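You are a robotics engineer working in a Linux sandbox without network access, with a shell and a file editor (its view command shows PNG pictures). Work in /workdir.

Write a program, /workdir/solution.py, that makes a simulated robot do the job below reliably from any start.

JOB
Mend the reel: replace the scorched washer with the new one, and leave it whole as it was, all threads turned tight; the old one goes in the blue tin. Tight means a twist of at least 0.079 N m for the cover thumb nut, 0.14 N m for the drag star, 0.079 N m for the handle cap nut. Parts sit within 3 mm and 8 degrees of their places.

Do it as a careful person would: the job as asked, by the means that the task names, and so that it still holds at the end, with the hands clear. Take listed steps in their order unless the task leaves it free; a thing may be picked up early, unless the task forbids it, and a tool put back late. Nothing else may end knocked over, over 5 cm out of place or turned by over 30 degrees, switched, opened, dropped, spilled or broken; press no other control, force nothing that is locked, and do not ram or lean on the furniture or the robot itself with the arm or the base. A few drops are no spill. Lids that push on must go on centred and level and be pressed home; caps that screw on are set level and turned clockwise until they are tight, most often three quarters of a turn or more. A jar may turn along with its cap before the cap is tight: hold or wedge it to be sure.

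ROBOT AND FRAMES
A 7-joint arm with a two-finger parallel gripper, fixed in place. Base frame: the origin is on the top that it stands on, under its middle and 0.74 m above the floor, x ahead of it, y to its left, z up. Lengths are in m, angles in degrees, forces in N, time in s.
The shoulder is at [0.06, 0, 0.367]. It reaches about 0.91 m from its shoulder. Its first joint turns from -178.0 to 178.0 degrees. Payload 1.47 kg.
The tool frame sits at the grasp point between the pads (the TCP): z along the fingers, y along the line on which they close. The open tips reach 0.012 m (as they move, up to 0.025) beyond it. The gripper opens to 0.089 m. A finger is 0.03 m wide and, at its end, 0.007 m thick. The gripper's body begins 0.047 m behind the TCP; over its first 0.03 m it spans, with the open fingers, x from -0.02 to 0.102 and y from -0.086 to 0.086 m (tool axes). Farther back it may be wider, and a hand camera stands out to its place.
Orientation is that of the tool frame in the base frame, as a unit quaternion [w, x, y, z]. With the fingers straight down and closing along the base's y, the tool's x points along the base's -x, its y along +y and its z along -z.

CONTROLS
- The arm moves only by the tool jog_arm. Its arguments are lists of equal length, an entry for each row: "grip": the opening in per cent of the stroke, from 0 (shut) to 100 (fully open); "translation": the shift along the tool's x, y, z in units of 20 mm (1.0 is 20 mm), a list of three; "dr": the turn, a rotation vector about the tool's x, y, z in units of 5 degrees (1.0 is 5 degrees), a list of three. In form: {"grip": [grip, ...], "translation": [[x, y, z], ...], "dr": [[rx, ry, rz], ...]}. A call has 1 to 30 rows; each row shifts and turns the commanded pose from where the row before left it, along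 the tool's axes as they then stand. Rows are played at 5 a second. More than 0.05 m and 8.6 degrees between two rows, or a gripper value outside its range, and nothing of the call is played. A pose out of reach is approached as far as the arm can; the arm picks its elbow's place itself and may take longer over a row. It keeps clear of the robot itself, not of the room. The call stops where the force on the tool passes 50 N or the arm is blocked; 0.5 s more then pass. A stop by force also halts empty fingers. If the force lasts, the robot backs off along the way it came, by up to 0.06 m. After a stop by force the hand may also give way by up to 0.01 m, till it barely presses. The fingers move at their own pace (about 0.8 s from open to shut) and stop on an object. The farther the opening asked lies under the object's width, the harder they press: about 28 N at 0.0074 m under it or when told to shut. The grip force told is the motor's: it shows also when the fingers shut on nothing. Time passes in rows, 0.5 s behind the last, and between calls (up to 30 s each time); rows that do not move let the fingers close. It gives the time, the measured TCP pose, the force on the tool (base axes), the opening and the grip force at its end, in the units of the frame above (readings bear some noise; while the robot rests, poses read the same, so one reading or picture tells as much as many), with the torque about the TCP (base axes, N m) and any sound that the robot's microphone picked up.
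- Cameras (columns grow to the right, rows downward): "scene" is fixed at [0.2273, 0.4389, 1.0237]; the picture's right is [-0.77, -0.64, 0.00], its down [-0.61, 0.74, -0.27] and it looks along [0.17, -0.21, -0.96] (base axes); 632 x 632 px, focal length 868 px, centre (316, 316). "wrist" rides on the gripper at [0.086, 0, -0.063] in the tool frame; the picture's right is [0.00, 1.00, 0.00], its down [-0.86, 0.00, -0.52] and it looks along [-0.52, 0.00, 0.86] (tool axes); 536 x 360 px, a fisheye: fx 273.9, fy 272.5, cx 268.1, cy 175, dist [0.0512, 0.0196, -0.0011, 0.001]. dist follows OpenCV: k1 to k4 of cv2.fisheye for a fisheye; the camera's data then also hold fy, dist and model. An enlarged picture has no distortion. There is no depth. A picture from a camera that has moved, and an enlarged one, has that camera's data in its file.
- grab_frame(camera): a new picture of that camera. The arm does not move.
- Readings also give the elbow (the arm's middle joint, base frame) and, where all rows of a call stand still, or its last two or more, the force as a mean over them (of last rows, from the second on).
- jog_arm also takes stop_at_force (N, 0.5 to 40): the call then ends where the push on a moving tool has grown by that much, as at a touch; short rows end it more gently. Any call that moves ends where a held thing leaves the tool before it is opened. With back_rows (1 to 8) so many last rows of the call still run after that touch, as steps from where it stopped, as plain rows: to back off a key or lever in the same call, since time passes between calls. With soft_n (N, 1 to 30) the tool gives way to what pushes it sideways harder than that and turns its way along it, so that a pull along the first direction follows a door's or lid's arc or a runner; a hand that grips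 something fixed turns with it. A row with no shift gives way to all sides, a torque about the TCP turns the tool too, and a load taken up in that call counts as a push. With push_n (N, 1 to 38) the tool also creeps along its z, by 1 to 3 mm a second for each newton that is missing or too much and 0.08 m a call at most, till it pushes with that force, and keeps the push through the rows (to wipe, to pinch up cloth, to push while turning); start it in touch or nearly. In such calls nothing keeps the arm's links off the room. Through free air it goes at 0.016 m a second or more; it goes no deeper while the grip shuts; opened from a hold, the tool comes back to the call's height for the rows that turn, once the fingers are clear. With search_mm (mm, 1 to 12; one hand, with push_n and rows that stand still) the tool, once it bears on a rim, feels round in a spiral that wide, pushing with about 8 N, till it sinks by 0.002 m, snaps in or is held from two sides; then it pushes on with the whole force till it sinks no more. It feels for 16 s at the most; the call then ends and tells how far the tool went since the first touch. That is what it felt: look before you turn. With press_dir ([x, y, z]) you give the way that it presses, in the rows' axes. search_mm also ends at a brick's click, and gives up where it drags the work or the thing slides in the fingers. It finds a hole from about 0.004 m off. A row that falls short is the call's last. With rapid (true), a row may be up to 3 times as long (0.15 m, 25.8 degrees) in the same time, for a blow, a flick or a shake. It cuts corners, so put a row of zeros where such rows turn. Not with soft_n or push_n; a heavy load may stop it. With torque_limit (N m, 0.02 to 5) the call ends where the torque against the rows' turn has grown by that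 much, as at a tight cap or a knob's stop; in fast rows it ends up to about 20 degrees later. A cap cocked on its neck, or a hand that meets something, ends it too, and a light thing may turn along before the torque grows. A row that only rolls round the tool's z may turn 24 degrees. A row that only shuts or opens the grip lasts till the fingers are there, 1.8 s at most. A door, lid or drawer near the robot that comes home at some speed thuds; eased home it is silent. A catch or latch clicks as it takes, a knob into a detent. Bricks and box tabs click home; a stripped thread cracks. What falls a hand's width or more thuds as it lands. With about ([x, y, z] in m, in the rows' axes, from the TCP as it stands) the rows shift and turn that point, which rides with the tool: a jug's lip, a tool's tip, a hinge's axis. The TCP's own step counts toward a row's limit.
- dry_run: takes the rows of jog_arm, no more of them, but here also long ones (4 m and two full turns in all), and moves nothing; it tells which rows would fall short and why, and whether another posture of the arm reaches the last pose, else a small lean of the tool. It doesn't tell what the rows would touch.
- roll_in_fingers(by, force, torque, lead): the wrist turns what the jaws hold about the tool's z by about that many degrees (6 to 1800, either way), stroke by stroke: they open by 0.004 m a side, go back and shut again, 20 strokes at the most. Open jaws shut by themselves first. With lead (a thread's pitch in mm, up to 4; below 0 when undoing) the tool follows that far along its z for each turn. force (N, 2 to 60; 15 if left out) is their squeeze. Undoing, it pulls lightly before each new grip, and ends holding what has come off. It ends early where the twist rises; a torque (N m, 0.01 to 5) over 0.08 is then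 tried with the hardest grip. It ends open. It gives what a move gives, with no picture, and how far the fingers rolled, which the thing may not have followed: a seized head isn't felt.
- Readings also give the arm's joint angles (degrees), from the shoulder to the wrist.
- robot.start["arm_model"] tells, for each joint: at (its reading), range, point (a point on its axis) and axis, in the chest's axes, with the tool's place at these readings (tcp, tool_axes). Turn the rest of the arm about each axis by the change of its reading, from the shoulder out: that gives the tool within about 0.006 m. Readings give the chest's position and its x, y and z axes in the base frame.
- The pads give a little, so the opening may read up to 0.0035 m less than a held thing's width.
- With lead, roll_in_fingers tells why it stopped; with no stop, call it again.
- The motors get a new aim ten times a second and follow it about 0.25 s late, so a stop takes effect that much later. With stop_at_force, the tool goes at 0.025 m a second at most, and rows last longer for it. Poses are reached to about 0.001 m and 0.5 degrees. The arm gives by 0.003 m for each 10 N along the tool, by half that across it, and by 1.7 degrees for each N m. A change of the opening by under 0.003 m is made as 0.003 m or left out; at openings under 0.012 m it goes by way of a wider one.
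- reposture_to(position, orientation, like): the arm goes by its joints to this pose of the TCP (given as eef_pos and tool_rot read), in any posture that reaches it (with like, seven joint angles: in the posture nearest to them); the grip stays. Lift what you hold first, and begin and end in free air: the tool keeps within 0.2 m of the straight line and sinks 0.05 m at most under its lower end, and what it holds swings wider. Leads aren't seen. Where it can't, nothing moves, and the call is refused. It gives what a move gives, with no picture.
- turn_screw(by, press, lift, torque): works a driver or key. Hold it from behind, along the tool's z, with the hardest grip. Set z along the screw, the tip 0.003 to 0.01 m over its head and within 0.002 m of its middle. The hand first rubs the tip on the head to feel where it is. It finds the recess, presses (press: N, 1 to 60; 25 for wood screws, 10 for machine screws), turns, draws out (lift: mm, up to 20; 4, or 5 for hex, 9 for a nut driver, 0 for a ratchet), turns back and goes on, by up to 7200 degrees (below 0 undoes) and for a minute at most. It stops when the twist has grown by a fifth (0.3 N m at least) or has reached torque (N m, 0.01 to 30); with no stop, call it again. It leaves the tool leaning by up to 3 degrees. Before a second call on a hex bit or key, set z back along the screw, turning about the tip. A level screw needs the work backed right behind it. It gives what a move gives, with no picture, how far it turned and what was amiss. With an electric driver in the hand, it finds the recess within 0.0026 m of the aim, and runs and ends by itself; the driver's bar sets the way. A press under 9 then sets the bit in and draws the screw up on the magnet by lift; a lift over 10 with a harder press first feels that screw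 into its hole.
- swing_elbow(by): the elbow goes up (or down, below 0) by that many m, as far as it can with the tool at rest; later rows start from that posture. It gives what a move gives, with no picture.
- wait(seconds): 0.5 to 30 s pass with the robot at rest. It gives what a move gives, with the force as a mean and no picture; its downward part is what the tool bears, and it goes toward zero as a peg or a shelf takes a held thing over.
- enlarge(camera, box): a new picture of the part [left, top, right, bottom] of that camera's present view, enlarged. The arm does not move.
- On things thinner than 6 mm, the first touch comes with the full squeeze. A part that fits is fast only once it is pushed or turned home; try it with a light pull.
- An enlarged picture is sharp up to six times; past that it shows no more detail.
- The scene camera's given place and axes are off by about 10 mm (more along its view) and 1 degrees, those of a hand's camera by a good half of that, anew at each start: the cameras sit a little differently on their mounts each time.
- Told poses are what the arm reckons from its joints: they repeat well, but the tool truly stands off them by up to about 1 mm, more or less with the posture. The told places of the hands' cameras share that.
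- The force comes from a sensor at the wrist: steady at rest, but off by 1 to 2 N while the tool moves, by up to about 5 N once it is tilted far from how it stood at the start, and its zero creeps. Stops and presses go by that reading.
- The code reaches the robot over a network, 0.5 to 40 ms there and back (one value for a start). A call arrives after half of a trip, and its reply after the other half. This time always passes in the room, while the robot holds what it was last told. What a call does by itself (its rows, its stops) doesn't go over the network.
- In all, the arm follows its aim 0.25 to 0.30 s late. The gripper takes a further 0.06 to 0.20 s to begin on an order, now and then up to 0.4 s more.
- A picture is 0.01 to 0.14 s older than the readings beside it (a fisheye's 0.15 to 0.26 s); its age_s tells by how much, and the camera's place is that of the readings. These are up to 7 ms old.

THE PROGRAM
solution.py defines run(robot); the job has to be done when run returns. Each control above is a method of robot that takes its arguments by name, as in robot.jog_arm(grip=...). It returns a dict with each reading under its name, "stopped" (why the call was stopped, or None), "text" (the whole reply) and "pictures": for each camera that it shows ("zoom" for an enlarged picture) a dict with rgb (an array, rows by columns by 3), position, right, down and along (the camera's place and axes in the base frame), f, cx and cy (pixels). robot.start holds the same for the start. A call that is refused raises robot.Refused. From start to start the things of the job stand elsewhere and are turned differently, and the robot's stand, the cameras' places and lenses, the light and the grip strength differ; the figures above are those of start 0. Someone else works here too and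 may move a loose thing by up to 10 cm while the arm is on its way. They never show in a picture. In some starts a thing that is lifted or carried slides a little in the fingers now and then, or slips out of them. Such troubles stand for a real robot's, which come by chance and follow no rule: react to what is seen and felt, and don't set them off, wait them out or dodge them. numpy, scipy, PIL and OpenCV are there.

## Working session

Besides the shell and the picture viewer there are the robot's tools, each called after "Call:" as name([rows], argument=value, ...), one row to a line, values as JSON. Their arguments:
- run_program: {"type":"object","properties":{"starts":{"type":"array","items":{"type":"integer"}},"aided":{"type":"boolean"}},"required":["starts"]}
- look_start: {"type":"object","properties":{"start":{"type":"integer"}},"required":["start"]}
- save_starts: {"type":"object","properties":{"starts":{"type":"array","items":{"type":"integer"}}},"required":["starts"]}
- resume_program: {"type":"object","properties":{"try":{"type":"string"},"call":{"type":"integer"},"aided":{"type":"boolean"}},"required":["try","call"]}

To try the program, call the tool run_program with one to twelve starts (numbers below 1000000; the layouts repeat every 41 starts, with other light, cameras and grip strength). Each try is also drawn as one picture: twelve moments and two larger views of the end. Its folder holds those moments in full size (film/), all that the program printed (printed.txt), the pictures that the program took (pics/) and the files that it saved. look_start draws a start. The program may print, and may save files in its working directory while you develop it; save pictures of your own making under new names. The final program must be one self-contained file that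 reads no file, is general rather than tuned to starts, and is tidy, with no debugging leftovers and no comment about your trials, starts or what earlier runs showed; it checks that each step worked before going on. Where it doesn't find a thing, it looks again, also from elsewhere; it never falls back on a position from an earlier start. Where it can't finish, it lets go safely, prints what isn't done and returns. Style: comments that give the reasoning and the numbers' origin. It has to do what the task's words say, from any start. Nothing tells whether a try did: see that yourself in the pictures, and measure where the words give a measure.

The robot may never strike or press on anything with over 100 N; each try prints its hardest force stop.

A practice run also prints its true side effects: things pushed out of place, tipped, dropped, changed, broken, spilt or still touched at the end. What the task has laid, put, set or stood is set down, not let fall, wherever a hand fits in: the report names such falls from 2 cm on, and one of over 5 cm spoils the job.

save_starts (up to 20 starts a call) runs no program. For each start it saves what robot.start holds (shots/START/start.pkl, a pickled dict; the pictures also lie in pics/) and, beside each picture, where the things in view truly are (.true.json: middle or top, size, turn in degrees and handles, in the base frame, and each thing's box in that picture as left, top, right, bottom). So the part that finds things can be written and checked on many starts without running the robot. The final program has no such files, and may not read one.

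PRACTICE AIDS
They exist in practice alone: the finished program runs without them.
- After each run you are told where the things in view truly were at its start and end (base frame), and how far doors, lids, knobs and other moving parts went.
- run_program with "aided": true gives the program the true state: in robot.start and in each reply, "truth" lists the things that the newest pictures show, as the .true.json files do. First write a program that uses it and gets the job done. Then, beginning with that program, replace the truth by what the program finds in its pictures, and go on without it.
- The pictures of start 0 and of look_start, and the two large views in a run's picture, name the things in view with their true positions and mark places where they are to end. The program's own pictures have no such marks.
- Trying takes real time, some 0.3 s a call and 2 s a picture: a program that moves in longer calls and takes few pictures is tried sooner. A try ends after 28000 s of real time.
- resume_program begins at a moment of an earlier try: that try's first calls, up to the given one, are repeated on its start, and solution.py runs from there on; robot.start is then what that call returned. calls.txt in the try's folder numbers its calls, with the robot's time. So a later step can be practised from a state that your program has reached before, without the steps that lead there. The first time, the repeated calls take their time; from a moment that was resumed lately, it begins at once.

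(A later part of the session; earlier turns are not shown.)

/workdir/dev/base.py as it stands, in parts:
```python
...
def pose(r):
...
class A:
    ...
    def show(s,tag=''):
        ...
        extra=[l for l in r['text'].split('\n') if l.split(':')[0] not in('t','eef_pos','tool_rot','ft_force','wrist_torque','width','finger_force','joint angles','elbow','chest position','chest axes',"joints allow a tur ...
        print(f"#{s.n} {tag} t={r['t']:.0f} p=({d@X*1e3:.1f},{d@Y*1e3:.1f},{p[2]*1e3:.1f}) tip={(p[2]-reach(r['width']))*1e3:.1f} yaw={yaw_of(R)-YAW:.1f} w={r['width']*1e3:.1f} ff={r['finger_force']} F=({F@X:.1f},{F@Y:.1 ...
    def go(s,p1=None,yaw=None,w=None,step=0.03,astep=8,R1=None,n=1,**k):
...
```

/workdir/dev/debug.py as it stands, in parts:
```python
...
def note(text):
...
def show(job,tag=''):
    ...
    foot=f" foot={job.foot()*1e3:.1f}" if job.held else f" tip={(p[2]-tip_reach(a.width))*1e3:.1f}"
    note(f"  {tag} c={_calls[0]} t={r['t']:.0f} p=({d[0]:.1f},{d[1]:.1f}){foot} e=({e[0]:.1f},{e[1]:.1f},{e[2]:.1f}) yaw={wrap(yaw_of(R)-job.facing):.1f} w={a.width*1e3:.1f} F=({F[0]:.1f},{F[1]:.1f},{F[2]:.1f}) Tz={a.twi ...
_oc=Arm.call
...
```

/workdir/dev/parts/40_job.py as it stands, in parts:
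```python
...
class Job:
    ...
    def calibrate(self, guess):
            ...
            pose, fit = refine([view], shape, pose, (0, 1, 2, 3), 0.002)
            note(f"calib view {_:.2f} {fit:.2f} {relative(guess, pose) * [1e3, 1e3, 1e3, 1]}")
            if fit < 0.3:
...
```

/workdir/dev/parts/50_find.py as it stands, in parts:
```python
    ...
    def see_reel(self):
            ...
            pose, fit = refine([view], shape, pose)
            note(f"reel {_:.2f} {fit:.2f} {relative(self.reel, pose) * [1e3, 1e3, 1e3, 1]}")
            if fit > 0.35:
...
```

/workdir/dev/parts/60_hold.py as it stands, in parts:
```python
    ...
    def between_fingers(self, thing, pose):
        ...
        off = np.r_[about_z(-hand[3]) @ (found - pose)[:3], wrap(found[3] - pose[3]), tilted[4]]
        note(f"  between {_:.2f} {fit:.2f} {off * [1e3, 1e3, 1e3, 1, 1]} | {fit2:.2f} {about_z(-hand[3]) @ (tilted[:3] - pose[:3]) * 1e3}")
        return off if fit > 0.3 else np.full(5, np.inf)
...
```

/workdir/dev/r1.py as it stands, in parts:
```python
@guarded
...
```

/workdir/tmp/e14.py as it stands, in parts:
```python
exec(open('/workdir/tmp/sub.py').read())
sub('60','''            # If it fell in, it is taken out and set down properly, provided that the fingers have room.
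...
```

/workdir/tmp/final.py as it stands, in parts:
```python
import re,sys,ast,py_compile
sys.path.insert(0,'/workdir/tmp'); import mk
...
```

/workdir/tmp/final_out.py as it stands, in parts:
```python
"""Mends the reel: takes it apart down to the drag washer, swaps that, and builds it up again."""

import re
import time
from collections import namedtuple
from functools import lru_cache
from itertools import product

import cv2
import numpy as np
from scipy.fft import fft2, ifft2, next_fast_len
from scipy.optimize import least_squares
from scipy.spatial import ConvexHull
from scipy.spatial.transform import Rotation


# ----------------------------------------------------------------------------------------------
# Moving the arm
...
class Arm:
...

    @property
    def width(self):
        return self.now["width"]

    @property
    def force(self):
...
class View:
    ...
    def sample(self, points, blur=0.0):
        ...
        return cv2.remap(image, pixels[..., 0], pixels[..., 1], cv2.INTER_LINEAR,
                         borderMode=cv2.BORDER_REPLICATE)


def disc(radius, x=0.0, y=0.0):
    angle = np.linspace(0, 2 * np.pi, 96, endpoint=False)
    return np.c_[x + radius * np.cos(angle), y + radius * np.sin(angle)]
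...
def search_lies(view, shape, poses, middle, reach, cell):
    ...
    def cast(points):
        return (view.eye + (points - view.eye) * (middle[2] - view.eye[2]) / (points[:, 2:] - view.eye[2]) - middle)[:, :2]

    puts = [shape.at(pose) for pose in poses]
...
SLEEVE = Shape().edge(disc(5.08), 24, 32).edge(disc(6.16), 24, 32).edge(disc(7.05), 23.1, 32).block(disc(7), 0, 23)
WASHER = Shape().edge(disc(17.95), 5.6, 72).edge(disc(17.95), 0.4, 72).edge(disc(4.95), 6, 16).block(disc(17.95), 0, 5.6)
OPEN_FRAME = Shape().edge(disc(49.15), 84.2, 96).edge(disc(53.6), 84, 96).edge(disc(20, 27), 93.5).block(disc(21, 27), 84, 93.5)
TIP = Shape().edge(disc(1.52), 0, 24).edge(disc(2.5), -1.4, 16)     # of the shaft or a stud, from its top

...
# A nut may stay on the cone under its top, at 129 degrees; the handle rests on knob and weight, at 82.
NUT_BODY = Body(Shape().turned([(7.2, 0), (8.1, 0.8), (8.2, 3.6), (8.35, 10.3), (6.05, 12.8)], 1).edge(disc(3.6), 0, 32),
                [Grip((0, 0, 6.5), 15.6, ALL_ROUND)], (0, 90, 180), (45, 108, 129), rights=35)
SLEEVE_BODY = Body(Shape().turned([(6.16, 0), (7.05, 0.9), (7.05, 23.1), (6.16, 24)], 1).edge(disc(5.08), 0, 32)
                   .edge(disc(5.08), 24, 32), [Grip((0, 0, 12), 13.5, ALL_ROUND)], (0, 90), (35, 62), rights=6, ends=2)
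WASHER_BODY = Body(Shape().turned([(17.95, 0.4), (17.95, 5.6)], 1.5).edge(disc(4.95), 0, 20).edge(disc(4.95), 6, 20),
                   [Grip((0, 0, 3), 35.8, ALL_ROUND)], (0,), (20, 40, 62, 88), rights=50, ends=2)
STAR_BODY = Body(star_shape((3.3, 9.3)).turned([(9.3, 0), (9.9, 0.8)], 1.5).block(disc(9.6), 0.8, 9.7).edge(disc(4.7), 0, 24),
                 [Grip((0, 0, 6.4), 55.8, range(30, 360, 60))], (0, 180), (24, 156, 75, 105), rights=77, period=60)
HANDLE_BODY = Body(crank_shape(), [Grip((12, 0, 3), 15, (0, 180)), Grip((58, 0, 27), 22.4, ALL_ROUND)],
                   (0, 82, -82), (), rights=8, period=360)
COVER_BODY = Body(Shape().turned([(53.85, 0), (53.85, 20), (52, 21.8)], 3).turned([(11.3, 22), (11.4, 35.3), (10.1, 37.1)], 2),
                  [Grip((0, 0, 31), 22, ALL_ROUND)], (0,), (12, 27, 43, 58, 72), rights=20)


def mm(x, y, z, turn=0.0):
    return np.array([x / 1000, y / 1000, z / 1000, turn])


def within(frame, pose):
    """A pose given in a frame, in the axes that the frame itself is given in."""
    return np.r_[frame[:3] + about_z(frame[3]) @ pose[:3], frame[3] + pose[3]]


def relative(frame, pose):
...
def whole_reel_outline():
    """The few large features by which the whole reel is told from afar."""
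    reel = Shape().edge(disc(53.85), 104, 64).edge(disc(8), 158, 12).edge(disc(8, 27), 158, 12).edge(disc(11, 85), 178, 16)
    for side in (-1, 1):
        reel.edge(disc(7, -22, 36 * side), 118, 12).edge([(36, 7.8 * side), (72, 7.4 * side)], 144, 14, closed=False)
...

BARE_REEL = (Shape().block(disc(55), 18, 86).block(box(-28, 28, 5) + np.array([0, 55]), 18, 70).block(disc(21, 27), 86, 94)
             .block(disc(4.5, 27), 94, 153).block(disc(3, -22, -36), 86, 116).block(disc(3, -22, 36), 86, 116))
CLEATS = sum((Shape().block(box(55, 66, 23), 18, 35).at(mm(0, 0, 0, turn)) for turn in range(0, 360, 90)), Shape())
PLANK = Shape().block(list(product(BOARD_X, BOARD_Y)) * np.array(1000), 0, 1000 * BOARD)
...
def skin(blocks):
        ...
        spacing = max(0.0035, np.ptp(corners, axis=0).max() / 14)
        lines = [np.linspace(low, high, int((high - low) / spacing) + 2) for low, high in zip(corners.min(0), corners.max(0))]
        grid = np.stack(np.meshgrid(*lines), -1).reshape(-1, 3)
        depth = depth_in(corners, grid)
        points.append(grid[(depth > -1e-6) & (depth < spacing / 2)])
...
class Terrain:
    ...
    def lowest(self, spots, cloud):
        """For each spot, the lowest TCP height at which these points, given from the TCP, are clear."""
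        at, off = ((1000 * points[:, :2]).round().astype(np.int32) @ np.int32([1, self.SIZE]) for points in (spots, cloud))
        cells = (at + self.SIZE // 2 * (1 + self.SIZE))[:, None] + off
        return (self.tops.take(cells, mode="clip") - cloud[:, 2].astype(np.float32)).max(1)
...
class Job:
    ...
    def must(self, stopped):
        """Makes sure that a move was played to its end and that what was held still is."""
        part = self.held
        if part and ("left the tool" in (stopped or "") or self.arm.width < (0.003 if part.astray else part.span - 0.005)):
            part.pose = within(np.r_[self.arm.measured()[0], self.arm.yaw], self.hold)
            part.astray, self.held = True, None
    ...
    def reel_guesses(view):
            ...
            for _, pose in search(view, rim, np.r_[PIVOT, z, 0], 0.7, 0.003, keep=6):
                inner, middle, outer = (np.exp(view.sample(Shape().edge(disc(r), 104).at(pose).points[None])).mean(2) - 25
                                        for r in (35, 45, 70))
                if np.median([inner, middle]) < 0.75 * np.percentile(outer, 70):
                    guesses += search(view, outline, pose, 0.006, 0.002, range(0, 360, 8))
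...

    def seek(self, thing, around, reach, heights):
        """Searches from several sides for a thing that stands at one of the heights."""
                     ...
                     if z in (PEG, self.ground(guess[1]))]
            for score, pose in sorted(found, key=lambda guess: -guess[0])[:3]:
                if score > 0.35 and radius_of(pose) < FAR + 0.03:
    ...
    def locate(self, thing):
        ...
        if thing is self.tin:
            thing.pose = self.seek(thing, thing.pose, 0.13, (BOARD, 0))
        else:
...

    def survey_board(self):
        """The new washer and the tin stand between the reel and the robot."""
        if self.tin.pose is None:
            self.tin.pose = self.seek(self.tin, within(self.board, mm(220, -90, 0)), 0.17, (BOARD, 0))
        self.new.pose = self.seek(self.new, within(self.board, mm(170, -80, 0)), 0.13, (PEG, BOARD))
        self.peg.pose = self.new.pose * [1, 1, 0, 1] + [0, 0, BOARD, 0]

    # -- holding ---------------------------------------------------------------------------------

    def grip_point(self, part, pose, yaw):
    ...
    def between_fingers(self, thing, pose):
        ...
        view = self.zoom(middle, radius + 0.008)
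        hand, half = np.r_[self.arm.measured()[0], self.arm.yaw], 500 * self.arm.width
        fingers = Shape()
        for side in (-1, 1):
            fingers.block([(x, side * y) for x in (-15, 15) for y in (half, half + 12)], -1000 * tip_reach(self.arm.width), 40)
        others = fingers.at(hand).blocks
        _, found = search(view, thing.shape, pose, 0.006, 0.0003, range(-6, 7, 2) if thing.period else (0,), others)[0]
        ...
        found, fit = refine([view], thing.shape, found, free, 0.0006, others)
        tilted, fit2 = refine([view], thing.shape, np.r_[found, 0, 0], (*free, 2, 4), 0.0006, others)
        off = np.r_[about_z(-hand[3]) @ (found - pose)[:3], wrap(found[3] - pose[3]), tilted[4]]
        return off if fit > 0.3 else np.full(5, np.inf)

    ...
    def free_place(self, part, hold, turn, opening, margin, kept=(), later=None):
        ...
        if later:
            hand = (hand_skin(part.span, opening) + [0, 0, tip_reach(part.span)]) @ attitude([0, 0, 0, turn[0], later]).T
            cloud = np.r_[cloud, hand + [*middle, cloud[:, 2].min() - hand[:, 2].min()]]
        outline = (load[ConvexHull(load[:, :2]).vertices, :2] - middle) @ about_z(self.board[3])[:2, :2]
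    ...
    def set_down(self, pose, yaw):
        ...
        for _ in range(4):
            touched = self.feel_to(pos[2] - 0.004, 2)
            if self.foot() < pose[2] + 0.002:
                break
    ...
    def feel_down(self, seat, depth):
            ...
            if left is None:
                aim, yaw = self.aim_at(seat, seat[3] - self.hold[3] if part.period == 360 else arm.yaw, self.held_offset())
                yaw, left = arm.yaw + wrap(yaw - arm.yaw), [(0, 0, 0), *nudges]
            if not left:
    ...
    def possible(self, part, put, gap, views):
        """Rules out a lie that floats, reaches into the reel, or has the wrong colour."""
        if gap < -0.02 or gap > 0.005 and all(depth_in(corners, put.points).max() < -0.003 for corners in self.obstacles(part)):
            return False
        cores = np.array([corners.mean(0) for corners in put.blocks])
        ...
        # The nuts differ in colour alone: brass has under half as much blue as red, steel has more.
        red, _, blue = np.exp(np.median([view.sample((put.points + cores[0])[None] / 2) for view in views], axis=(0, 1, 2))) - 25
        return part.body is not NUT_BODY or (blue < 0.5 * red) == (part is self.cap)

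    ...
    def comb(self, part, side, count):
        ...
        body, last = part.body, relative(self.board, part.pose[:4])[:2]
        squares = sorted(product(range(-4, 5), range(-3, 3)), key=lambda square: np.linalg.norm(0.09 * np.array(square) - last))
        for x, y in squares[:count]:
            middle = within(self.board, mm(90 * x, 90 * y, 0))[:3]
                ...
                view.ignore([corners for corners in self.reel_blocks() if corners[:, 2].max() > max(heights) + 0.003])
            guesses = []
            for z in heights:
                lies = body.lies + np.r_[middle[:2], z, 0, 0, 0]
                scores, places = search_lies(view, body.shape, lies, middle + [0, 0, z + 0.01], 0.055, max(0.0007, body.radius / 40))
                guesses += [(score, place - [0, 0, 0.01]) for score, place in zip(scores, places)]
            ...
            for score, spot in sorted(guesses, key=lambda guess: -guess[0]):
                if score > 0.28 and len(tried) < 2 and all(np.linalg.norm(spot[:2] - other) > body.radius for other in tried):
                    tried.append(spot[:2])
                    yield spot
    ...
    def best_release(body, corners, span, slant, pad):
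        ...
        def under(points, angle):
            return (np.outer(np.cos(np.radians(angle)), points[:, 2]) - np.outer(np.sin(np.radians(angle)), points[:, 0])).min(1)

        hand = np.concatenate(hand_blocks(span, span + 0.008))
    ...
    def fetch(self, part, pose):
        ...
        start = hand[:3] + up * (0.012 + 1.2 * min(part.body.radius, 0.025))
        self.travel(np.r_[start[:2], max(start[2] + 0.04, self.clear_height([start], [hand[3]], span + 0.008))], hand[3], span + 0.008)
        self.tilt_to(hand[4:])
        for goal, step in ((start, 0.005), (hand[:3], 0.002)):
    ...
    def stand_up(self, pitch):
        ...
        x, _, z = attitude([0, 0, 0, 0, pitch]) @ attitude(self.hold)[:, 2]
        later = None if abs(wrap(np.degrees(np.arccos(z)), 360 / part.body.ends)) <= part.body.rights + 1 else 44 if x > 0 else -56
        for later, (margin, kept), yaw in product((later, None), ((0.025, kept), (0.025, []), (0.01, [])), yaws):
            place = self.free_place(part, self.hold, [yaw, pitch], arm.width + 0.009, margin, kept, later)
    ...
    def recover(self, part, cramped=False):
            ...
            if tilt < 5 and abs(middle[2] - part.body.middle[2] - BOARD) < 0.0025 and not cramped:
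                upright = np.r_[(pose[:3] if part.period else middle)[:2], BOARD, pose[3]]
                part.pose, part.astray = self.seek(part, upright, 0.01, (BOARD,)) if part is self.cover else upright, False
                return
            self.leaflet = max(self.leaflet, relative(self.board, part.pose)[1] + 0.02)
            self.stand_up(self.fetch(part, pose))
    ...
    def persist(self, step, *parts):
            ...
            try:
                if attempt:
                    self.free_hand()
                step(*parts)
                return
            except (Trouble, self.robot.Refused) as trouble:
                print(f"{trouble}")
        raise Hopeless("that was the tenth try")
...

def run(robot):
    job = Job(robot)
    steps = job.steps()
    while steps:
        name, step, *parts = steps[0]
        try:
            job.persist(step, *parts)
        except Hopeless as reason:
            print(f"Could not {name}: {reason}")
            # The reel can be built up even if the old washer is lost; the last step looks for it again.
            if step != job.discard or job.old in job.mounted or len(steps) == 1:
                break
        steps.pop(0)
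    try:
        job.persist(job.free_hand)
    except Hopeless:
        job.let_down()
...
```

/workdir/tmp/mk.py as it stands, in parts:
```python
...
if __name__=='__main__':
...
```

```bash
cd /workdir; cat > tmp/e15.py <<'EOF'
exec(open('/workdir/tmp/sub.py').read())
# header
between('00','"""Mends the reel','import re','''"""Mends the reel: takes it apart down to the drag washer, swaps that, and builds it up again.

The order is the leaflet's. The handle cap nut, the handle, the drag star, the sleeve, the two thumb
nuts and the cover come off and are laid on the board; the scorched washer goes into the tin; the
new washer and the other parts go on, last off first.

All places come from the wrist camera: the parts' outlines are fitted to the edges in enlarged
pictures. The camera's mounting error is worked out first, on the reel itself. The last millimetres
are felt, by stops at a force or a twist. After each step the camera checks the result, and a part
that has slipped or was moved is searched for, stood up and taken again.

The hand's sizes and the arm's limits and delays are those of the robot's description. The sizes of
the reel, its parts, the board and the tin are measured on their pictures. Lengths are in m and
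angles in degrees, but shapes are written in mm.
"""

''')
sub('10','''    @property
    def twist(self):
        return self.now["wrist_torque"][2]

''','')
sub('20','''        return (view.eye + (points - view.eye) * (middle[2] - view.eye[2]) / (points[:, 2:] - view.eye[2]) - middle)[:, :2]
''','''        sight = points - view.eye
        return (view.eye + sight * (middle[2] - view.eye[2]) / sight[:, 2:] - middle)[:, :2]
''')
sub('30','''WASHER = Shape().edge(disc(17.95), 5.6, 72).edge(disc(17.95), 0.4, 72).edge(disc(4.95), 6, 16).block(disc(17.95), 0, 5.6)
OPEN_FRAME = Shape().edge(disc(49.15), 84.2, 96).edge(disc(53.6), 84, 96).edge(disc(20, 27), 93.5).block(disc(21, 27), 84, 93.5)
''','''WASHER = (Shape().edge(disc(17.95), 5.6, 72).edge(disc(17.95), 0.4, 72).edge(disc(4.95), 6, 16)
          .block(disc(17.95), 0, 5.6))
OPEN_FRAME = (Shape().edge(disc(49.15), 84.2, 96).edge(disc(53.6), 84, 96).edge(disc(20, 27), 93.5)
              .block(disc(21, 27), 84, 93.5))
''')
between('30','NUT_BODY = Body(','def mm(','''NUT_BODY = Body(
    Shape().turned([(7.2, 0), (8.1, 0.8), (8.2, 3.6), (8.35, 10.3), (6.05, 12.8)], 1).edge(disc(3.6), 0, 32),
    [Grip((0, 0, 6.5), 15.6, ALL_ROUND)], rests=(0, 90, 180), leans=(45, 108, 129), rights=35)
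SLEEVE_BODY = Body(
    Shape().turned([(6.16, 0), (7.05, 0.9), (7.05, 23.1), (6.16, 24)], 1)
    .edge(disc(5.08), 0, 32).edge(disc(5.08), 24, 32),
    [Grip((0, 0, 12), 13.5, ALL_ROUND)], rests=(0, 90), leans=(35, 62), rights=6, ends=2)
WASHER_BODY = Body(
    Shape().turned([(17.95, 0.4), (17.95, 5.6)], 1.5).edge(disc(4.95), 0, 20).edge(disc(4.95), 6, 20),
    [Grip((0, 0, 3), 35.8, ALL_ROUND)], rests=(0,), leans=(20, 40, 62, 88), rights=50, ends=2)
STAR_BODY = Body(
    star_shape((3.3, 9.3)).turned([(9.3, 0), (9.9, 0.8)], 1.5).block(disc(9.6), 0.8, 9.7).edge(disc(4.7), 0, 24),
    [Grip((0, 0, 6.4), 55.8, range(30, 360, 60))], rests=(0, 180), leans=(24, 156, 75, 105), rights=77, period=60)
HANDLE_BODY = Body(
    crank_shape(),
    [Grip((12, 0, 3), 15, (0, 180)), Grip((58, 0, 27), 22.4, ALL_ROUND)], rests=(0, 82, -82), leans=(), rights=8,
    period=360)
COVER_BODY = Body(
    Shape().turned([(53.85, 0), (53.85, 20), (52, 21.8)], 3).turned([(11.3, 22), (11.4, 35.3), (10.1, 37.1)], 2),
    [Grip((0, 0, 31), 22, ALL_ROUND)], rests=(0,), leans=(12, 27, 43, 58, 72), rights=20)


''')
sub('30','''    reel = Shape().edge(disc(53.85), 104, 64).edge(disc(8), 158, 12).edge(disc(8, 27), 158, 12).edge(disc(11, 85), 178, 16)
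''','''    reel = Shape().edge(disc(53.85), 104, 64).edge(disc(11, 85), 178, 16)
    reel.edge(disc(8), 158, 12).edge(disc(8, 27), 158, 12)
''')
between('30','BARE_REEL = (','CLEATS = ','''BARE_REEL = (Shape().block(disc(55), 18, 86).block(box(-28, 28, 5) + np.array([0, 55]), 18, 70)      # frame, foot
             .block(disc(21, 27), 86, 94).block(disc(4.5, 27), 94, 153)                               # gear, shaft
             .block(disc(3, -22, -36), 86, 116).block(disc(3, -22, 36), 86, 116))                     # studs
''')
sub('30','''        lines = [np.linspace(low, high, int((high - low) / spacing) + 2) for low, high in zip(corners.min(0), corners.max(0))]
''','''        lines = [np.linspace(low, high, int((high - low) / spacing) + 2)
                 for low, high in zip(corners.min(0), corners.max(0))]
''')
sub('30','''        at, off = ((1000 * points[:, :2]).round().astype(np.int32) @ np.int32([1, self.SIZE]) for points in (spots, cloud))
''','''        strides = np.int32([1, self.SIZE])
        at, off = ((1000 * points[:, :2]).round().astype(np.int32) @ strides for points in (spots, cloud))
''')
sub('40','''        part = self.held
        if part and ("left the tool" in (stopped or "") or self.arm.width < (0.003 if part.astray else part.span - 0.005)):
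''','''        part, width = self.held, self.arm.width
        if part and ("left the tool" in (stopped or "") or width < (0.003 if part.astray else part.span - 0.005)):
''')
sub('40','''                inner, middle, outer = (np.exp(view.sample(Shape().edge(disc(r), 104).at(pose).points[None])).mean(2) - 25
                                        for r in (35, 45, 70))
''','''                rings = np.array([Shape().edge(disc(radius), 104).at(pose).points for radius in (35, 45, 70)])
                inner, middle, outer = view.colours(rings).mean(2)
''')
sub('20','''                         borderMode=cv2.BORDER_REPLICATE)
''','''                         borderMode=cv2.BORDER_REPLICATE)

    def colours(self, points):
        return np.exp(self.sample(points)) - 25
''')
sub('40','''            note(f"calib view {_:.2f} {fit''','''            note(f"calib view {fit''')
sub('50','''note(f"reel {_:.2f} {fit''','''note(f"reel {fit''')
between('50','    def seek(','''            for score, pose in sorted(found''','''    def seek(self, thing, spots, reach, heights):
        """Searches round each of the spots, from several sides, for a thing that stands at one of the heights."""
        _, radius = self.extent(thing.shape, spots[0])
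        turns, cell = np.arange(0, thing.period or 1, 4), max(0.0006, radius / 40)
        for spot, (turn, slant) in product(spots, ((0, 25), (75, 22), (-60, 22), (0, 42))):
            view = self.look(np.r_[spot[:2], BOARD], reach + radius, 0.3, slant, turn)
            view.ignore(self.obstacles(thing))
            found = [guess for z in heights
                     for guess in search(view, thing.shape, np.r_[spot[:2], z, spot[3]], reach, cell, turns, keep=3)
                     if z in (PEG, self.ground(guess[1]))]
''')
sub('50','self.seek(thing, thing.pose, 0.13, (BOARD, 0))','self.seek(thing, [thing.pose], 0.13, (BOARD, 0))')
between('50','    def survey_board(','        self.peg.pose','''    def survey_board(self):
        """Finds the tin and the new washer, beginning with the board's end under the reel's knob."""
        def spots(*places):
            return [within(self.board, mm(x, y, 0)) for x, y in places]

        if self.tin.pose is None:
            self.tin.pose = self.seek(self.tin, spots((220, -90), (300, 0), (-150, -40)), 0.17, (BOARD, 0))
        self.new.pose = self.seek(self.new, spots((170, -80), (260, 0), (-100, -60)), 0.13, (PEG, BOARD))
''')
sub('60','''        hand, half = np.r_[self.arm.measured()[0], self.arm.yaw], 500 * self.arm.width
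        fingers = Shape()
        for side in (-1, 1):
            fingers.block([(x, side * y) for x in (-15, 15) for y in (half, half + 12)], -1000 * tip_reach(self.arm.width), 40)
''','''        hand, fingers = np.r_[self.arm.measured()[0], self.arm.yaw], Shape()
        half, tip = 500 * self.arm.width, -1000 * tip_reach(self.arm.width)
        for side in (-1, 1):
            fingers.block([(x, side * y) for x in (-15, 15) for y in (half, half + 12)], tip, 40)
''')
sub('60','tilted, fit2 = refine','tilted, _ = refine')
between('60','''        note(f"  between {_''','''        return off if fit''','''        note(f"  between {fit:.2f} {off * [1e3, 1e3, 1e3, 1, 1]} | {about_z(-hand[3]) @ (tilted[:3] - pose[:3]) * 1e3}")
''')
sub('60','''            hand = (hand_skin(part.span, opening) + [0, 0, tip_reach(part.span)]) @ attitude([0, 0, 0, turn[0], later]).T
''','''            hand = hand_skin(part.span, opening) + [0, 0, tip_reach(part.span)]
            hand = hand @ attitude([0, 0, 0, turn[0], later]).T
''')
sub('60','''            touched = self.feel_to(pos[2] - 0.004, 2)
            show(self, f"set {touched} {''','''            self.feel_to(pos[2] - 0.004, 2)
            show(self, f"set {''')
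sub('60','''                aim, yaw = self.aim_at(seat, seat[3] - self.hold[3] if part.period == 360 else arm.yaw, self.held_offset())
''','''                yaw = seat[3] - self.hold[3] if part.period == 360 else arm.yaw
                aim, yaw = self.aim_at(seat, yaw, self.held_offset())
''')
sub('65','''        if gap < -0.02 or gap > 0.005 and all(depth_in(corners, put.points).max() < -0.003 for corners in self.obstacles(part)):
''','''        propped = any(depth_in(corners, put.points).max() >= -0.003 for corners in self.obstacles(part))
        if gap < -0.02 or gap > 0.005 and not propped:
''')
sub('65','''        red, _, blue = np.exp(np.median([view.sample((put.points + cores[0])[None] / 2) for view in views], axis=(0, 1, 2))) - 25
''','''        red, _, blue = np.median([view.colours((put.points + cores[0])[None] / 2) for view in views], axis=(0, 1, 2))
''')
sub('65','''        squares = sorted(product(range(-4, 5), range(-3, 3)), key=lambda square: np.linalg.norm(0.09 * np.array(square) - last))
''','''        # Squares of 90 mm cover the board and the strips of table beside it.
        squares = sorted(product(range(-4, 5), range(-3, 3)),
                         key=lambda square: np.linalg.norm(0.09 * np.array(square) - last))
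''')
sub('65','''            guesses = []
            for z in heights:''','''            guesses, cell = [], max(0.0007, body.radius / 40)
            for z in heights:''')
sub('65','0.055, max(0.0007, body.radius / 40))','0.055, cell)')
sub('65','''                if score > 0.28 and len(tried) < 2 and all(np.linalg.norm(spot[:2] - other) > body.radius for other in tried):
''','''                apart = all(np.linalg.norm(spot[:2] - other) > body.radius for other in tried)
                if score > 0.28 and len(tried) < 2 and apart:
''')
sub('65','''            return (np.outer(np.cos(np.radians(angle)), points[:, 2]) - np.outer(np.sin(np.radians(angle)), points[:, 0])).min(1)
''','''            angle = np.radians(angle)
            return (np.outer(np.cos(angle), points[:, 2]) - np.outer(np.sin(angle), points[:, 0])).min(1)
''')
sub('65','''        self.travel(np.r_[start[:2], max(start[2] + 0.04, self.clear_height([start], [hand[3]], span + 0.008))], hand[3], span + 0.008)
''','''        height = max(start[2] + 0.04, self.clear_height([start], [hand[3]], span + 0.008))
        self.travel(np.r_[start[:2], height], hand[3], span + 0.008)
''')
sub('65','''        later = None if abs(wrap(np.degrees(np.arccos(z)), 360 / part.body.ends)) <= part.body.rights + 1 else 44 if x > 0 else -56
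''','''        upright = abs(wrap(np.degrees(np.arccos(z)), 360 / part.body.ends)) <= part.body.rights + 1
        later = None if upright else 44 if x > 0 else -56
''')
sub('65','''                upright = np.r_[(pose[:3] if part.period else middle)[:2], BOARD, pose[3]]
                part.pose, part.astray = self.seek(part, upright, 0.01, (BOARD,)) if part is self.cover else upright, False
                return
''','''                pose = np.r_[(pose[:3] if part.period else middle)[:2], BOARD, pose[3]]
                # The cover's turn shows only in its holes, which its body leaves out.
                part.pose = self.seek(part, [pose], 0.01, (BOARD,)) if part is self.cover else pose
                part.astray = False
                return
''')
sub('68','''                print(f"{trouble}")''','''                print(trouble)''')
sub('68','except (Trouble, self.robot.Refused) as trouble','except (Trouble, self.robot.Refused, np.linalg.LinAlgError) as trouble')
open(F('70'),'w').write('''def run(robot):
    job = Job(robot)
    steps = job.steps()
    while steps:
        name, step, *parts = steps[0]
        try:
            job.persist(step, *parts)
        except Exception as reason:      # whatever it is, the hand still has to be freed
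            print(f"Could not {name}: {reason}")
            # The reel can be built up even if the old washer is lost; the last step looks for it again.
            if step != job.discard or job.old in job.mounted or job.held or len(steps) == 1:
                break
        steps.pop(0)
    try:
        job.persist(job.free_hand)
    except Exception:
        job.let_down()
    print("Not done: " + "; ".join(step[0] for step in steps) if steps else "The reel is mended.")
''')
t=open('/workdir/dev/debug.py').read().replace("{a.twist}","{r['wrist_torque'][2]}"); open('/workdir/dev/debug.py','w').write(t)
EOF
python3 tmp/e15.py; python3 tmp/final.py tmp/final_out.py
```

```text
undefined set()
1900 lines; over 120: []
```

```bash
cd /workdir; python3 - <<'EOF'
exec(open('/workdir/tmp/sub.py').read())
sub('70',' or job.held or len',' or len')
sub('68','                if attempt:\n','                if attempt or self.held:\n')
EOF
python3 tmp/final.py tmp/final_out.py; cp -r dev/parts dev/parts_v7; python3 tmp/mk.py dev/r1.py
```

```text
undefined set()
1900 lines; over 120: []
```

Call:
run_program(starts=[82,83,84,85,86,87,88,89,90,91,92,93])

```text
start 82: the program ran to its end; ended at 1441 s after 702 calls; force stops 0; side effects: none; picture: runs/049_start82/film.png
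truly, at the start (base frame, m): new washer middle [0.283, 0.269, 0.033], turned -135.0 degrees; reel side cover middle [0.484, 0.307, 0.103], turned -135.0 degrees; drag sleeve middle [0.465, 0.288, 0.112], turned -135.0 degrees; reel handle middle [0.453, 0.276, 0.159], turned -135.0 degrees; cover thumb nut middle [0.475, 0.348, 0.112], turned -135.0 degrees; cover thumb nut middle [0.525, 0.298, 0.112], turned -135.0 degrees; drag star middle [0.465, 0.288, 0.129], turned -135.0 degrees; handle cap nut middle [0.465, 0.288, 0.151], turned -135.0 degrees; tin top [0.191, 0.177, 0.022], turned -135.0 degrees; trolling reel frame middle [0.486, 0.306, 0.086], turned -135.0 degrees; reel leaflet middle [0.641, 0.067, 0.133], turned -146.0 degrees; reel project board middle [0.456, 0.336, 0.018], turned -135.0 degrees; blue tin middle [0.191, 0.177, 0.029], turned -135.0 degrees
truly, at the end (base frame, m): reel side cover middle [0.483, 0.307, 0.103], turned -143.0 degrees; reel handle middle [0.447, 0.281, 0.159], turned -144.0 degrees; cover thumb nut middle [0.48, 0.349, 0.112], turned -158.0 degrees; cover thumb nut middle [0.522, 0.291, 0.112], turned -155.0 degrees; drag star middle [0.461, 0.291, 0.129], turned 36.0 degrees; handle cap nut middle [0.461, 0.291, 0.151], turned 161.0 degrees; scorched washer middle [0.192, 0.179, 0.025], turned -135.0 degrees; tin top [0.19, 0.177, 0.022], turned -135.0 degrees; blue tin middle [0.19, 0.177, 0.029], turned -135.0 degrees; trolling reel frame middle [0.484, 0.306, 0.086], turned -144.0 degrees; reel project board middle [0.456, 0.336, 0.018], turned -135.0 degrees

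start 83: the program ran to its end; ended at 1462 s after 710 calls; force stops 0; side effects: none; picture: runs/049_start83/film.png
truly, at the start (base frame, m): new washer middle [0.233, -0.247, 0.033], turned 135.0 degrees; reel side cover middle [0.272, -0.449, 0.103], turned 135.0 degrees; reel handle middle [0.241, -0.418, 0.159], turned 135.0 degrees; cover thumb nut middle [0.313, -0.439, 0.112], turned 135.0 degrees; cover thumb nut middle [0.263, -0.49, 0.112], turned 135.0 degrees; drag star middle [0.253, -0.43, 0.129], turned 135.0 degrees; handle cap nut middle [0.253, -0.43, 0.151], turned 135.0 degrees; tin top [0.141, -0.156, 0.022], turned 135.0 degrees; trolling reel frame middle [0.271, -0.45, 0.086], turned 135.0 degrees; reel project board middle [0.301, -0.421, 0.018], turned 135.0 degrees; reel leaflet middle [0.125, -0.649, 0.133], turned 138.0 degrees; blue tin middle [0.141, -0.156, 0.029], turned 135.0 degrees
truly, at the end (base frame, m): reel side cover middle [0.272, -0.449, 0.103], turned 138.0 degrees; drag sleeve middle [0.252, -0.431, 0.112], turned 138.0 degrees; reel handle middle [0.24, -0.42, 0.159], turned 137.0 degrees; cover thumb nut middle [0.312, -0.438, 0.112], turned 121.0 degrees; cover thumb nut middle [0.263, -0.491, 0.112], turned 126.0 degrees; drag star middle [0.252, -0.431, 0.129], turned -42.0 degrees; handle cap nut middle [0.252, -0.431, 0.151], turned 118.0 degrees; scorched washer middle [0.142, -0.158, 0.025], turned 135.0 degrees; tin top [0.141, -0.156, 0.022], turned 135.0 degrees; blue tin middle [0.141, -0.156, 0.029], turned 135.0 degrees; trolling reel frame middle [0.27, -0.451, 0.086], turned 137.0 degrees; reel project board middle [0.301, -0.421, 0.018], turned 135.0 degrees; reel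 leaflet middle [0.125, -0.649, 0.133], turned 138.0 degrees

start 84: the program ran to its end; ended at 6408 s after 2600 calls; force stops 0; side effects: none; picture: runs/049_start84/film.png
truly, at the start (base frame, m): new washer middle [0.304, -0.247, 0.033], turned 135.0 degrees; reel side cover middle [0.343, -0.449, 0.103], turned 135.0 degrees; drag sleeve middle [0.324, -0.43, 0.112], turned 135.0 degrees; reel handle middle [0.312, -0.418, 0.159], turned 135.0 degrees; cover thumb nut middle [0.384, -0.439, 0.112], turned 135.0 degrees; cover thumb nut middle [0.333, -0.49, 0.112], turned 135.0 degrees; drag star middle [0.324, -0.43, 0.129], turned 135.0 degrees; handle cap nut middle [0.324, -0.43, 0.151], turned 135.0 degrees; tin top [0.212, -0.155, 0.022], turned 135.0 degrees; trolling reel frame middle [0.342, -0.45, 0.086], turned 135.0 degrees; reel leaflet middle [0.156, -0.668, 0.133], turned 117.0 degrees; reel project board middle [0.371, -0.421, 0.018], turned 135.0 degrees; blue tin middle [0.212, -0.155, 0.029], turned 135.0 degrees
truly, at the end (base frame, m): reel side cover middle [0.343, -0.449, 0.103], turned 138.0 degrees; drag sleeve middle [0.323, -0.432, 0.112], turned 126.0 degrees; reel handle middle [0.445, -0.273, 0.026], turned 126.0 degrees; cover thumb nut middle [0.383, -0.438, 0.112], turned 124.0 degrees; cover thumb nut middle [0.334, -0.491, 0.112], turned 114.0 degrees; drag star middle [0.323, -0.431, 0.129], turned -44.0 degrees; handle cap nut middle [0.367, -0.3, 0.025], turned 136.0 degrees; scorched washer middle [0.213, -0.158, 0.025], turned 135.0 degrees; tin top [0.212, -0.156, 0.022], turned 135.0 degrees; reel project board middle [0.371, -0.421, 0.018], turned 135.0 degrees; trolling reel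 frame middle [0.341, -0.451, 0.086], turned 137.0 degrees; blue tin middle [0.212, -0.156, 0.029], turned 135.0 degrees
the handle slipped out of the fingers
the fingers did not close on the handle
the fingers did not close on the handle
the fingers did not close on the handle
the fingers did not close on the handle
the fingers did not close on the handle
the fingers did not close on the handle
the fingers did not close on the handle
FAILED RuntimeError('call cap')

start 85: the program ran to its end; ended at 1212 s after 693 calls; force stops 0; side effects: none; picture: runs/049_start85/film.png
truly, at the start (base frame, m): new washer middle [0.39, 0.04, 0.033], turned 180.0 degrees; reel side cover middle [0.56, -0.075, 0.103], turned 180.0 degrees; drag sleeve middle [0.533, -0.075, 0.112], turned -180.0 degrees; reel handle middle [0.516, -0.075, 0.159], turned 180.0 degrees; cover thumb nut middle [0.582, -0.039, 0.112], turned 180.0 degrees; drag star middle [0.533, -0.075, 0.129], turned 180.0 degrees; handle cap nut middle [0.533, -0.075, 0.151], turned 180.0 degrees; tin top [0.26, 0.04, 0.022], turned -180.0 degrees; reel leaflet middle [0.481, -0.333, 0.133], turned 172.0 degrees; blue fishing t-shirt middle [0.041, -0.305, 0.035], its own corners (two of the hem, then the upper outer ends) [[0.122, -0.31, 0.002], [0.046, -0.328, 0.001], [0.025, -0.207, 0.001], [0.102, -0.378, 0.003]], the middle of its top edge [-0.051, -0.252, 0.002], 17% lying open; trolling reel frame middle [0.56, -0.077, 0.086], turned 180.0 degrees
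truly, at the end (base frame, m): new washer middle [0.39, 0.04, 0.033], turned 180.0 degrees; reel side cover middle [0.56, -0.075, 0.103], turned 180.0 degrees; drag sleeve middle [0.533, -0.075, 0.112], turned -180.0 degrees; reel handle middle [0.516, -0.075, 0.159], turned 180.0 degrees; cover thumb nut middle [0.582, -0.039, 0.112], turned 180.0 degrees; cover thumb nut middle [0.582, -0.111, 0.112], turned 180.0 degrees; drag star middle [0.533, -0.075, 0.129], turned 180.0 degrees; handle cap nut middle [0.533, -0.075, 0.151], turned 180.0 degrees; tin top [0.26, 0.04, 0.022], turned -180.0 degrees; trolling reel frame middle [0.56, -0.077, 0.086], turned 180.0 degrees; reel project board middle [0.56, -0.035, 0.018], turned -180.0 degrees
the tin was not found
the tin was not found
the tin was not found
the tin was not found
the tin was not found
the tin was not found
the tin was not found
the tin was not found
the tin was not found
the tin was not found
FAILED Hopeless('that was the tenth try')

start 86: the program ran to its end; ended at 1706 s after 834 calls; force stops 0; side effects: none; picture: runs/049_start86/film.png
truly, at the start (base frame, m): new washer middle [0.39, 0.04, 0.033], turned 180.0 degrees; reel side cover middle [0.56, -0.075, 0.103], turned 180.0 degrees; reel handle middle [0.516, -0.075, 0.159], turned 180.0 degrees; cover thumb nut middle [0.582, -0.039, 0.112], turned 180.0 degrees; cover thumb nut middle [0.582, -0.111, 0.112], turned 180.0 degrees; drag star middle [0.533, -0.075, 0.129], turned 180.0 degrees; handle cap nut middle [0.533, -0.075, 0.151], turned 180.0 degrees; tin top [0.26, 0.04, 0.022], turned -180.0 degrees; reel leaflet middle [0.579, -0.351, 0.133], turned -168.0 degrees; trolling reel frame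 middle [0.56, -0.077, 0.086], turned 180.0 degrees
truly, at the end (base frame, m): reel side cover middle [0.56, -0.075, 0.103], turned 176.0 degrees; drag sleeve middle [0.533, -0.074, 0.112], turned 174.0 degrees; reel handle middle [0.516, -0.072, 0.159], turned 176.0 degrees; cover thumb nut middle [0.584, -0.041, 0.112], turned 169.0 degrees; cover thumb nut middle [0.579, -0.112, 0.112], turned 163.0 degrees; drag star middle [0.533, -0.073, 0.129], turned -3.0 degrees; handle cap nut middle [0.533, -0.073, 0.151], turned 162.0 degrees; scorched washer middle [0.261, 0.042, 0.025], turned -179.0 degrees; tin top [0.26, 0.041, 0.022], turned -180.0 degrees; blue tin middle [0.26, 0.041, 0.029], turned -180.0 degrees; trolling reel frame middle [0.559, -0.077, 0.086], turned 176.0 degrees; reel project board middle [0.56, -0.034, 0.018], turned 180.0 degrees
the drag star slipped out of the fingers
the drag star had to be moved to make room for the fingers
the handle slipped out of the fingers

start 87: the program ran to its end; ended at 1462 s after 700 calls; force stops 0; side effects: none; picture: runs/049_start87/film.png
truly, at the start (base frame, m): new washer middle [0.283, 0.269, 0.033], turned -135.0 degrees; reel side cover middle [0.484, 0.307, 0.103], turned -135.0 degrees; reel handle middle [0.453, 0.276, 0.159], turned -135.0 degrees; cover thumb nut middle [0.475, 0.348, 0.112], turned -135.0 degrees; cover thumb nut middle [0.525, 0.298, 0.112], turned -135.0 degrees; drag star middle [0.465, 0.288, 0.129], turned -135.0 degrees; handle cap nut middle [0.465, 0.288, 0.151], turned -135.0 degrees; tin top [0.191, 0.177, 0.022], turned -135.0 degrees
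truly, at the end (base frame, m): reel side cover middle [0.483, 0.307, 0.103], turned -135.0 degrees; drag sleeve middle [0.465, 0.288, 0.112], turned -135.0 degrees; reel handle middle [0.452, 0.276, 0.159], turned -135.0 degrees; cover thumb nut middle [0.474, 0.348, 0.112], turned -144.0 degrees; cover thumb nut middle [0.525, 0.297, 0.112], turned -142.0 degrees; drag star middle [0.465, 0.288, 0.129], turned 45.0 degrees; handle cap nut middle [0.465, 0.288, 0.151], turned -153.0 degrees; scorched washer middle [0.191, 0.18, 0.025], turned -134.0 degrees; tin top [0.19, 0.178, 0.022], turned -135.0 degrees; blue tin middle [0.19, 0.178, 0.029], turned -135.0 degrees; trolling reel frame middle [0.485, 0.306, 0.086], turned -135.0 degrees; reel project board middle [0.456, 0.336, 0.018], turned -135.0 degrees

start 88: the program ran to its end; ended at 1465 s after 722 calls; force stops 0; side effects: none; picture: runs/049_start88/film.png
truly, at the start (base frame, m): new washer middle [0.283, 0.269, 0.033], turned -135.0 degrees; reel side cover middle [0.484, 0.307, 0.103], turned -135.0 degrees; reel handle middle [0.453, 0.276, 0.159], turned -135.0 degrees; cover thumb nut middle [0.475, 0.348, 0.112], turned -135.0 degrees; cover thumb nut middle [0.525, 0.298, 0.112], turned -135.0 degrees; drag star middle [0.465, 0.288, 0.129], turned -135.0 degrees; handle cap nut middle [0.465, 0.288, 0.151], turned -135.0 degrees; tin top [0.191, 0.177, 0.022], turned -135.0 degrees; trolling reel frame middle [0.486, 0.306, 0.086], turned -135.0 degrees; reel project board middle [0.456, 0.336, 0.018], turned -135.0 degrees; blue tin middle [0.191, 0.177, 0.029], turned -135.0 degrees
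truly, at the end (base frame, m): reel side cover middle [0.485, 0.307, 0.102], turned -145.0 degrees; reel handle middle [0.449, 0.282, 0.159], turned -145.0 degrees; cover thumb nut middle [0.482, 0.349, 0.112], turned -179.0 degrees; cover thumb nut middle [0.524, 0.29, 0.112], turned -152.0 degrees; drag star middle [0.463, 0.291, 0.129], turned 35.0 degrees; handle cap nut middle [0.463, 0.291, 0.151], turned 159.0 degrees; scorched washer middle [0.192, 0.178, 0.025], turned -135.0 degrees; tin top [0.191, 0.177, 0.022], turned -135.0 degrees; blue tin middle [0.191, 0.177, 0.029], turned -135.0 degrees; trolling reel frame middle [0.486, 0.305, 0.086], turned -145.0 degrees; reel project board middle [0.456, 0.336, 0.018], turned -135.0 degrees

start 89: the program ran to its end; ended at 1506 s after 732 calls; force stops 0; side effects: none; picture: runs/049_start89/film.png
truly, at the start (base frame, m): new washer middle [0.269, -0.283, 0.033], turned 135.0 degrees; reel side cover middle [0.308, -0.484, 0.103], turned 135.0 degrees; drag sleeve middle [0.289, -0.465, 0.112], turned 135.0 degrees; reel handle middle [0.277, -0.453, 0.159], turned 135.0 degrees; cover thumb nut middle [0.349, -0.474, 0.112], turned 135.0 degrees; cover thumb nut middle [0.298, -0.525, 0.112], turned 135.0 degrees; drag star middle [0.289, -0.465, 0.129], turned 135.0 degrees; handle cap nut middle [0.289, -0.465, 0.151], turned 135.0 degrees; tin top [0.177, -0.191, 0.022], turned 135.0 degrees; blue tin middle [0.177, -0.191, 0.029], turned 135.0 degrees; trolling reel frame middle [0.306, -0.486, 0.086], turned 135.0 degrees; reel project board middle [0.336, -0.456, 0.018], turned 135.0 degrees; reel leaflet middle [0.152, -0.715, 0.133], turned 137.0 degrees;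 blue fishing t-shirt middle [-0.222, -0.28, 0.035], its own corners (two of the hem, then the upper outer ends) [[-0.168, -0.34, 0.002], [-0.235, -0.3, 0.001], [-0.164, -0.199, 0.001], [-0.231, -0.375, 0.003]], the middle of its top edge [-0.25, -0.178, 0.002], 17% lying open
truly, at the end (base frame, m): reel side cover middle [0.306, -0.485, 0.102], turned 132.0 degrees; drag sleeve middle [0.289, -0.465, 0.112], turned 132.0 degrees; reel handle middle [0.277, -0.452, 0.159], turned 131.0 degrees; cover thumb nut middle [0.348, -0.477, 0.112], turned 94.0 degrees; cover thumb nut middle [0.294, -0.525, 0.112], turned 122.0 degrees; drag star middle [0.289, -0.465, 0.129], turned -46.0 degrees; handle cap nut middle [0.289, -0.465, 0.151], turned 115.0 degrees; scorched washer middle [0.175, -0.193, 0.025], turned 135.0 degrees; tin top [0.175, -0.192, 0.022], turned 135.0 degrees; blue tin middle [0.175, -0.192, 0.029], turned 135.0 degrees; trolling reel frame middle [0.305, -0.486, 0.086], turned 132.0 degrees; reel project board middle [0.335, -0.456, 0.018], turned 135.0 degrees

start 90: the program ran to its end; ended at 1496 s after 725 calls; force stops 0; side effects: none; picture: runs/049_start90/film.png
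truly, at the start (base frame, m): new washer middle [0.247, 0.304, 0.033], turned -135.0 degrees; reel side cover middle [0.449, 0.343, 0.103], turned -135.0 degrees; drag sleeve middle [0.43, 0.324, 0.112], turned -135.0 degrees; reel handle middle [0.418, 0.312, 0.159], turned -135.0 degrees; cover thumb nut middle [0.439, 0.384, 0.112], turned -135.0 degrees; cover thumb nut middle [0.49, 0.333, 0.112], turned -135.0 degrees; drag star middle [0.43, 0.324, 0.129], turned -135.0 degrees; handle cap nut middle [0.43, 0.324, 0.151], turned -135.0 degrees; tin top [0.156, 0.212, 0.022], turned -135.0 degrees; trolling reel frame middle [0.45, 0.342, 0.086], turned -135.0 degrees; blue tin middle [0.156, 0.212, 0.029], turned -135.0 degrees; reel project board middle [0.421, 0.371, 0.018], turned -135.0 degrees; reel leaflet middle [0.704, 0.213, 0.133], turned -140.0 degrees
truly, at the end (base frame, m): reel side cover middle [0.448, 0.344, 0.103], turned -136.0 degrees; drag sleeve middle [0.428, 0.325, 0.112], turned -138.0 degrees; reel handle middle [0.416, 0.313, 0.159], turned -136.0 degrees; cover thumb nut middle [0.439, 0.384, 0.112], turned -148.0 degrees; cover thumb nut middle [0.488, 0.332, 0.112], turned -147.0 degrees; drag star middle [0.428, 0.324, 0.129], turned 43.0 degrees; handle cap nut middle [0.428, 0.324, 0.151], turned -155.0 degrees; scorched washer middle [0.161, 0.221, 0.025], turned -133.0 degrees; tin top [0.155, 0.213, 0.022], turned -135.0 degrees; blue tin middle [0.155, 0.213, 0.029], turned -135.0 degrees; trolling reel frame middle [0.449, 0.342, 0.086], turned -136.0 degrees; reel project board middle [0.42, 0.371, 0.018], turned -135.0 degrees

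start 91: the program ran to its end; ended at 1640 s after 791 calls; force stops 0; side effects: none; picture: runs/049_start91/film.png
truly, at the start (base frame, m): new washer middle [0.269, -0.283, 0.033], turned 135.0 degrees; reel side cover middle [0.308, -0.484, 0.103], turned 135.0 degrees; drag sleeve middle [0.289, -0.465, 0.112], turned 135.0 degrees; reel handle middle [0.277, -0.453, 0.159], turned 135.0 degrees; cover thumb nut middle [0.349, -0.474, 0.112], turned 135.0 degrees; cover thumb nut middle [0.298, -0.525, 0.112], turned 135.0 degrees; drag star middle [0.289, -0.465, 0.129], turned 135.0 degrees; handle cap nut middle [0.289, -0.465, 0.151], turned 135.0 degrees; tin top [0.177, -0.191, 0.022], turned 135.0 degrees; blue tin middle [0.177, -0.191, 0.029], turned 135.0 degrees
truly, at the end (base frame, m): reel side cover middle [0.307, -0.485, 0.102], turned 133.0 degrees; reel handle middle [0.277, -0.453, 0.159], turned 133.0 degrees; cover thumb nut middle [0.348, -0.476, 0.112], turned -100.0 degrees; cover thumb nut middle [0.296, -0.525, 0.112], turned 123.0 degrees; drag star middle [0.288, -0.465, 0.129], turned -47.0 degrees; handle cap nut middle [0.288, -0.465, 0.151], turned 178.0 degrees; scorched washer middle [0.177, -0.192, 0.025], turned 135.0 degrees; tin top [0.177, -0.191, 0.022], turned 135.0 degrees; blue tin middle [0.177, -0.191, 0.029], turned 135.0 degrees; trolling reel frame middle [0.305, -0.486, 0.086], turned 133.0 degrees; reel project board middle [0.336, -0.456, 0.018], turned 135.0 degrees
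the cover thumb nut slipped out of the fingers
the cover thumb nut slipped out of the fingers

start 92: the program ran to its end; ended at 1522 s after 750 calls; force stops 0; side effects: none; picture: runs/049_start92/film.png
truly, at the start (base frame, m): new washer middle [0.269, -0.283, 0.033], turned 135.0 degrees; reel side cover middle [0.308, -0.484, 0.103], turned 135.0 degrees; drag sleeve middle [0.289, -0.465, 0.112], turned 135.0 degrees; reel handle middle [0.277, -0.453, 0.159], turned 135.0 degrees; cover thumb nut middle [0.349, -0.474, 0.112], turned 135.0 degrees; cover thumb nut middle [0.298, -0.525, 0.112], turned 135.0 degrees; drag star middle [0.289, -0.465, 0.129], turned 135.0 degrees; handle cap nut middle [0.289, -0.465, 0.151], turned 135.0 degrees; tin top [0.177, -0.191, 0.022], turned 135.0 degrees; trolling reel frame middle [0.306, -0.486, 0.086], turned 135.0 degrees; reel leaflet middle [0.165, -0.711, 0.133], turned 127.0 degrees; reel project board middle [0.336, -0.456, 0.018], turned 135.0 degrees; blue tin middle [0.177, -0.191, 0.029], turned 135.0 degrees
truly, at the end (base frame, m): reel side cover middle [0.308, -0.485, 0.102], turned 136.0 degrees; reel handle middle [0.278, -0.453, 0.159], turned 128.0 degrees; cover thumb nut middle [0.349, -0.475, 0.112], turned 123.0 degrees; cover thumb nut middle [0.298, -0.526, 0.112], turned -77.0 degrees; drag star middle [0.288, -0.466, 0.129], turned -44.0 degrees; handle cap nut middle [0.288, -0.466, 0.151], turned 116.0 degrees; scorched washer middle [0.177, -0.193, 0.025], turned 135.0 degrees; tin top [0.177, -0.191, 0.022], turned 135.0 degrees; blue tin middle [0.177, -0.191, 0.029], turned 135.0 degrees; trolling reel frame middle [0.306, -0.487, 0.086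], turned 136.0 degrees; reel project board middle [0.336, -0.456, 0.018], turned 135.0 degrees
the cover thumb nut is no longer where it was

start 93: the program ran to its end; ended at 1503 s after 744 calls; force stops 0; side effects: none; picture: runs/049_start93/film.png
truly, at the start (base frame, m): new washer middle [0.269, -0.283, 0.033], turned 135.0 degrees; reel side cover middle [0.308, -0.484, 0.103], turned 135.0 degrees; reel handle middle [0.277, -0.453, 0.159], turned 135.0 degrees; cover thumb nut middle [0.349, -0.474, 0.112], turned 135.0 degrees; cover thumb nut middle [0.298, -0.525, 0.112], turned 135.0 degrees; drag star middle [0.288, -0.465, 0.129], turned 135.0 degrees; handle cap nut middle [0.288, -0.465, 0.151], turned 135.0 degrees; tin top [0.177, -0.191, 0.022], turned 135.0 degrees; trolling reel frame middle [0.306, -0.486, 0.086], turned 135.0 degrees; reel project board middle [0.336, -0.456, 0.018], turned 135.0 degrees; reel leaflet middle [0.119, -0.691, 0.133], turned 140.0 degrees; blue tin middle [0.177, -0.191, 0.029], turned 135.0 degrees
truly, at the end (base frame, m): reel side cover middle [0.308, -0.483, 0.103], turned 122.0 degrees; drag sleeve middle [0.293, -0.461, 0.112], turned 122.0 degrees; reel handle middle [0.285, -0.446, 0.159], turned 121.0 degrees; cover thumb nut middle [0.35, -0.483, 0.112], turned 112.0 degrees; cover thumb nut middle [0.289, -0.521, 0.112], turned 111.0 degrees; drag star middle [0.293, -0.46, 0.129], turned -59.0 degrees; handle cap nut middle [0.293, -0.46, 0.151], turned 58.0 degrees; scorched washer middle [0.178, -0.191, 0.025], turned 134.0 degrees; tin top [0.177, -0.191, 0.022], turned 135.0 degrees; blue tin middle [0.177, -0.191, 0.029], turned 135.0 degrees; trolling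 reel frame middle [0.306, -0.484, 0.086], turned 122.0 degrees; reel project board middle [0.336, -0.456, 0.018], turned 135.0 degrees
```

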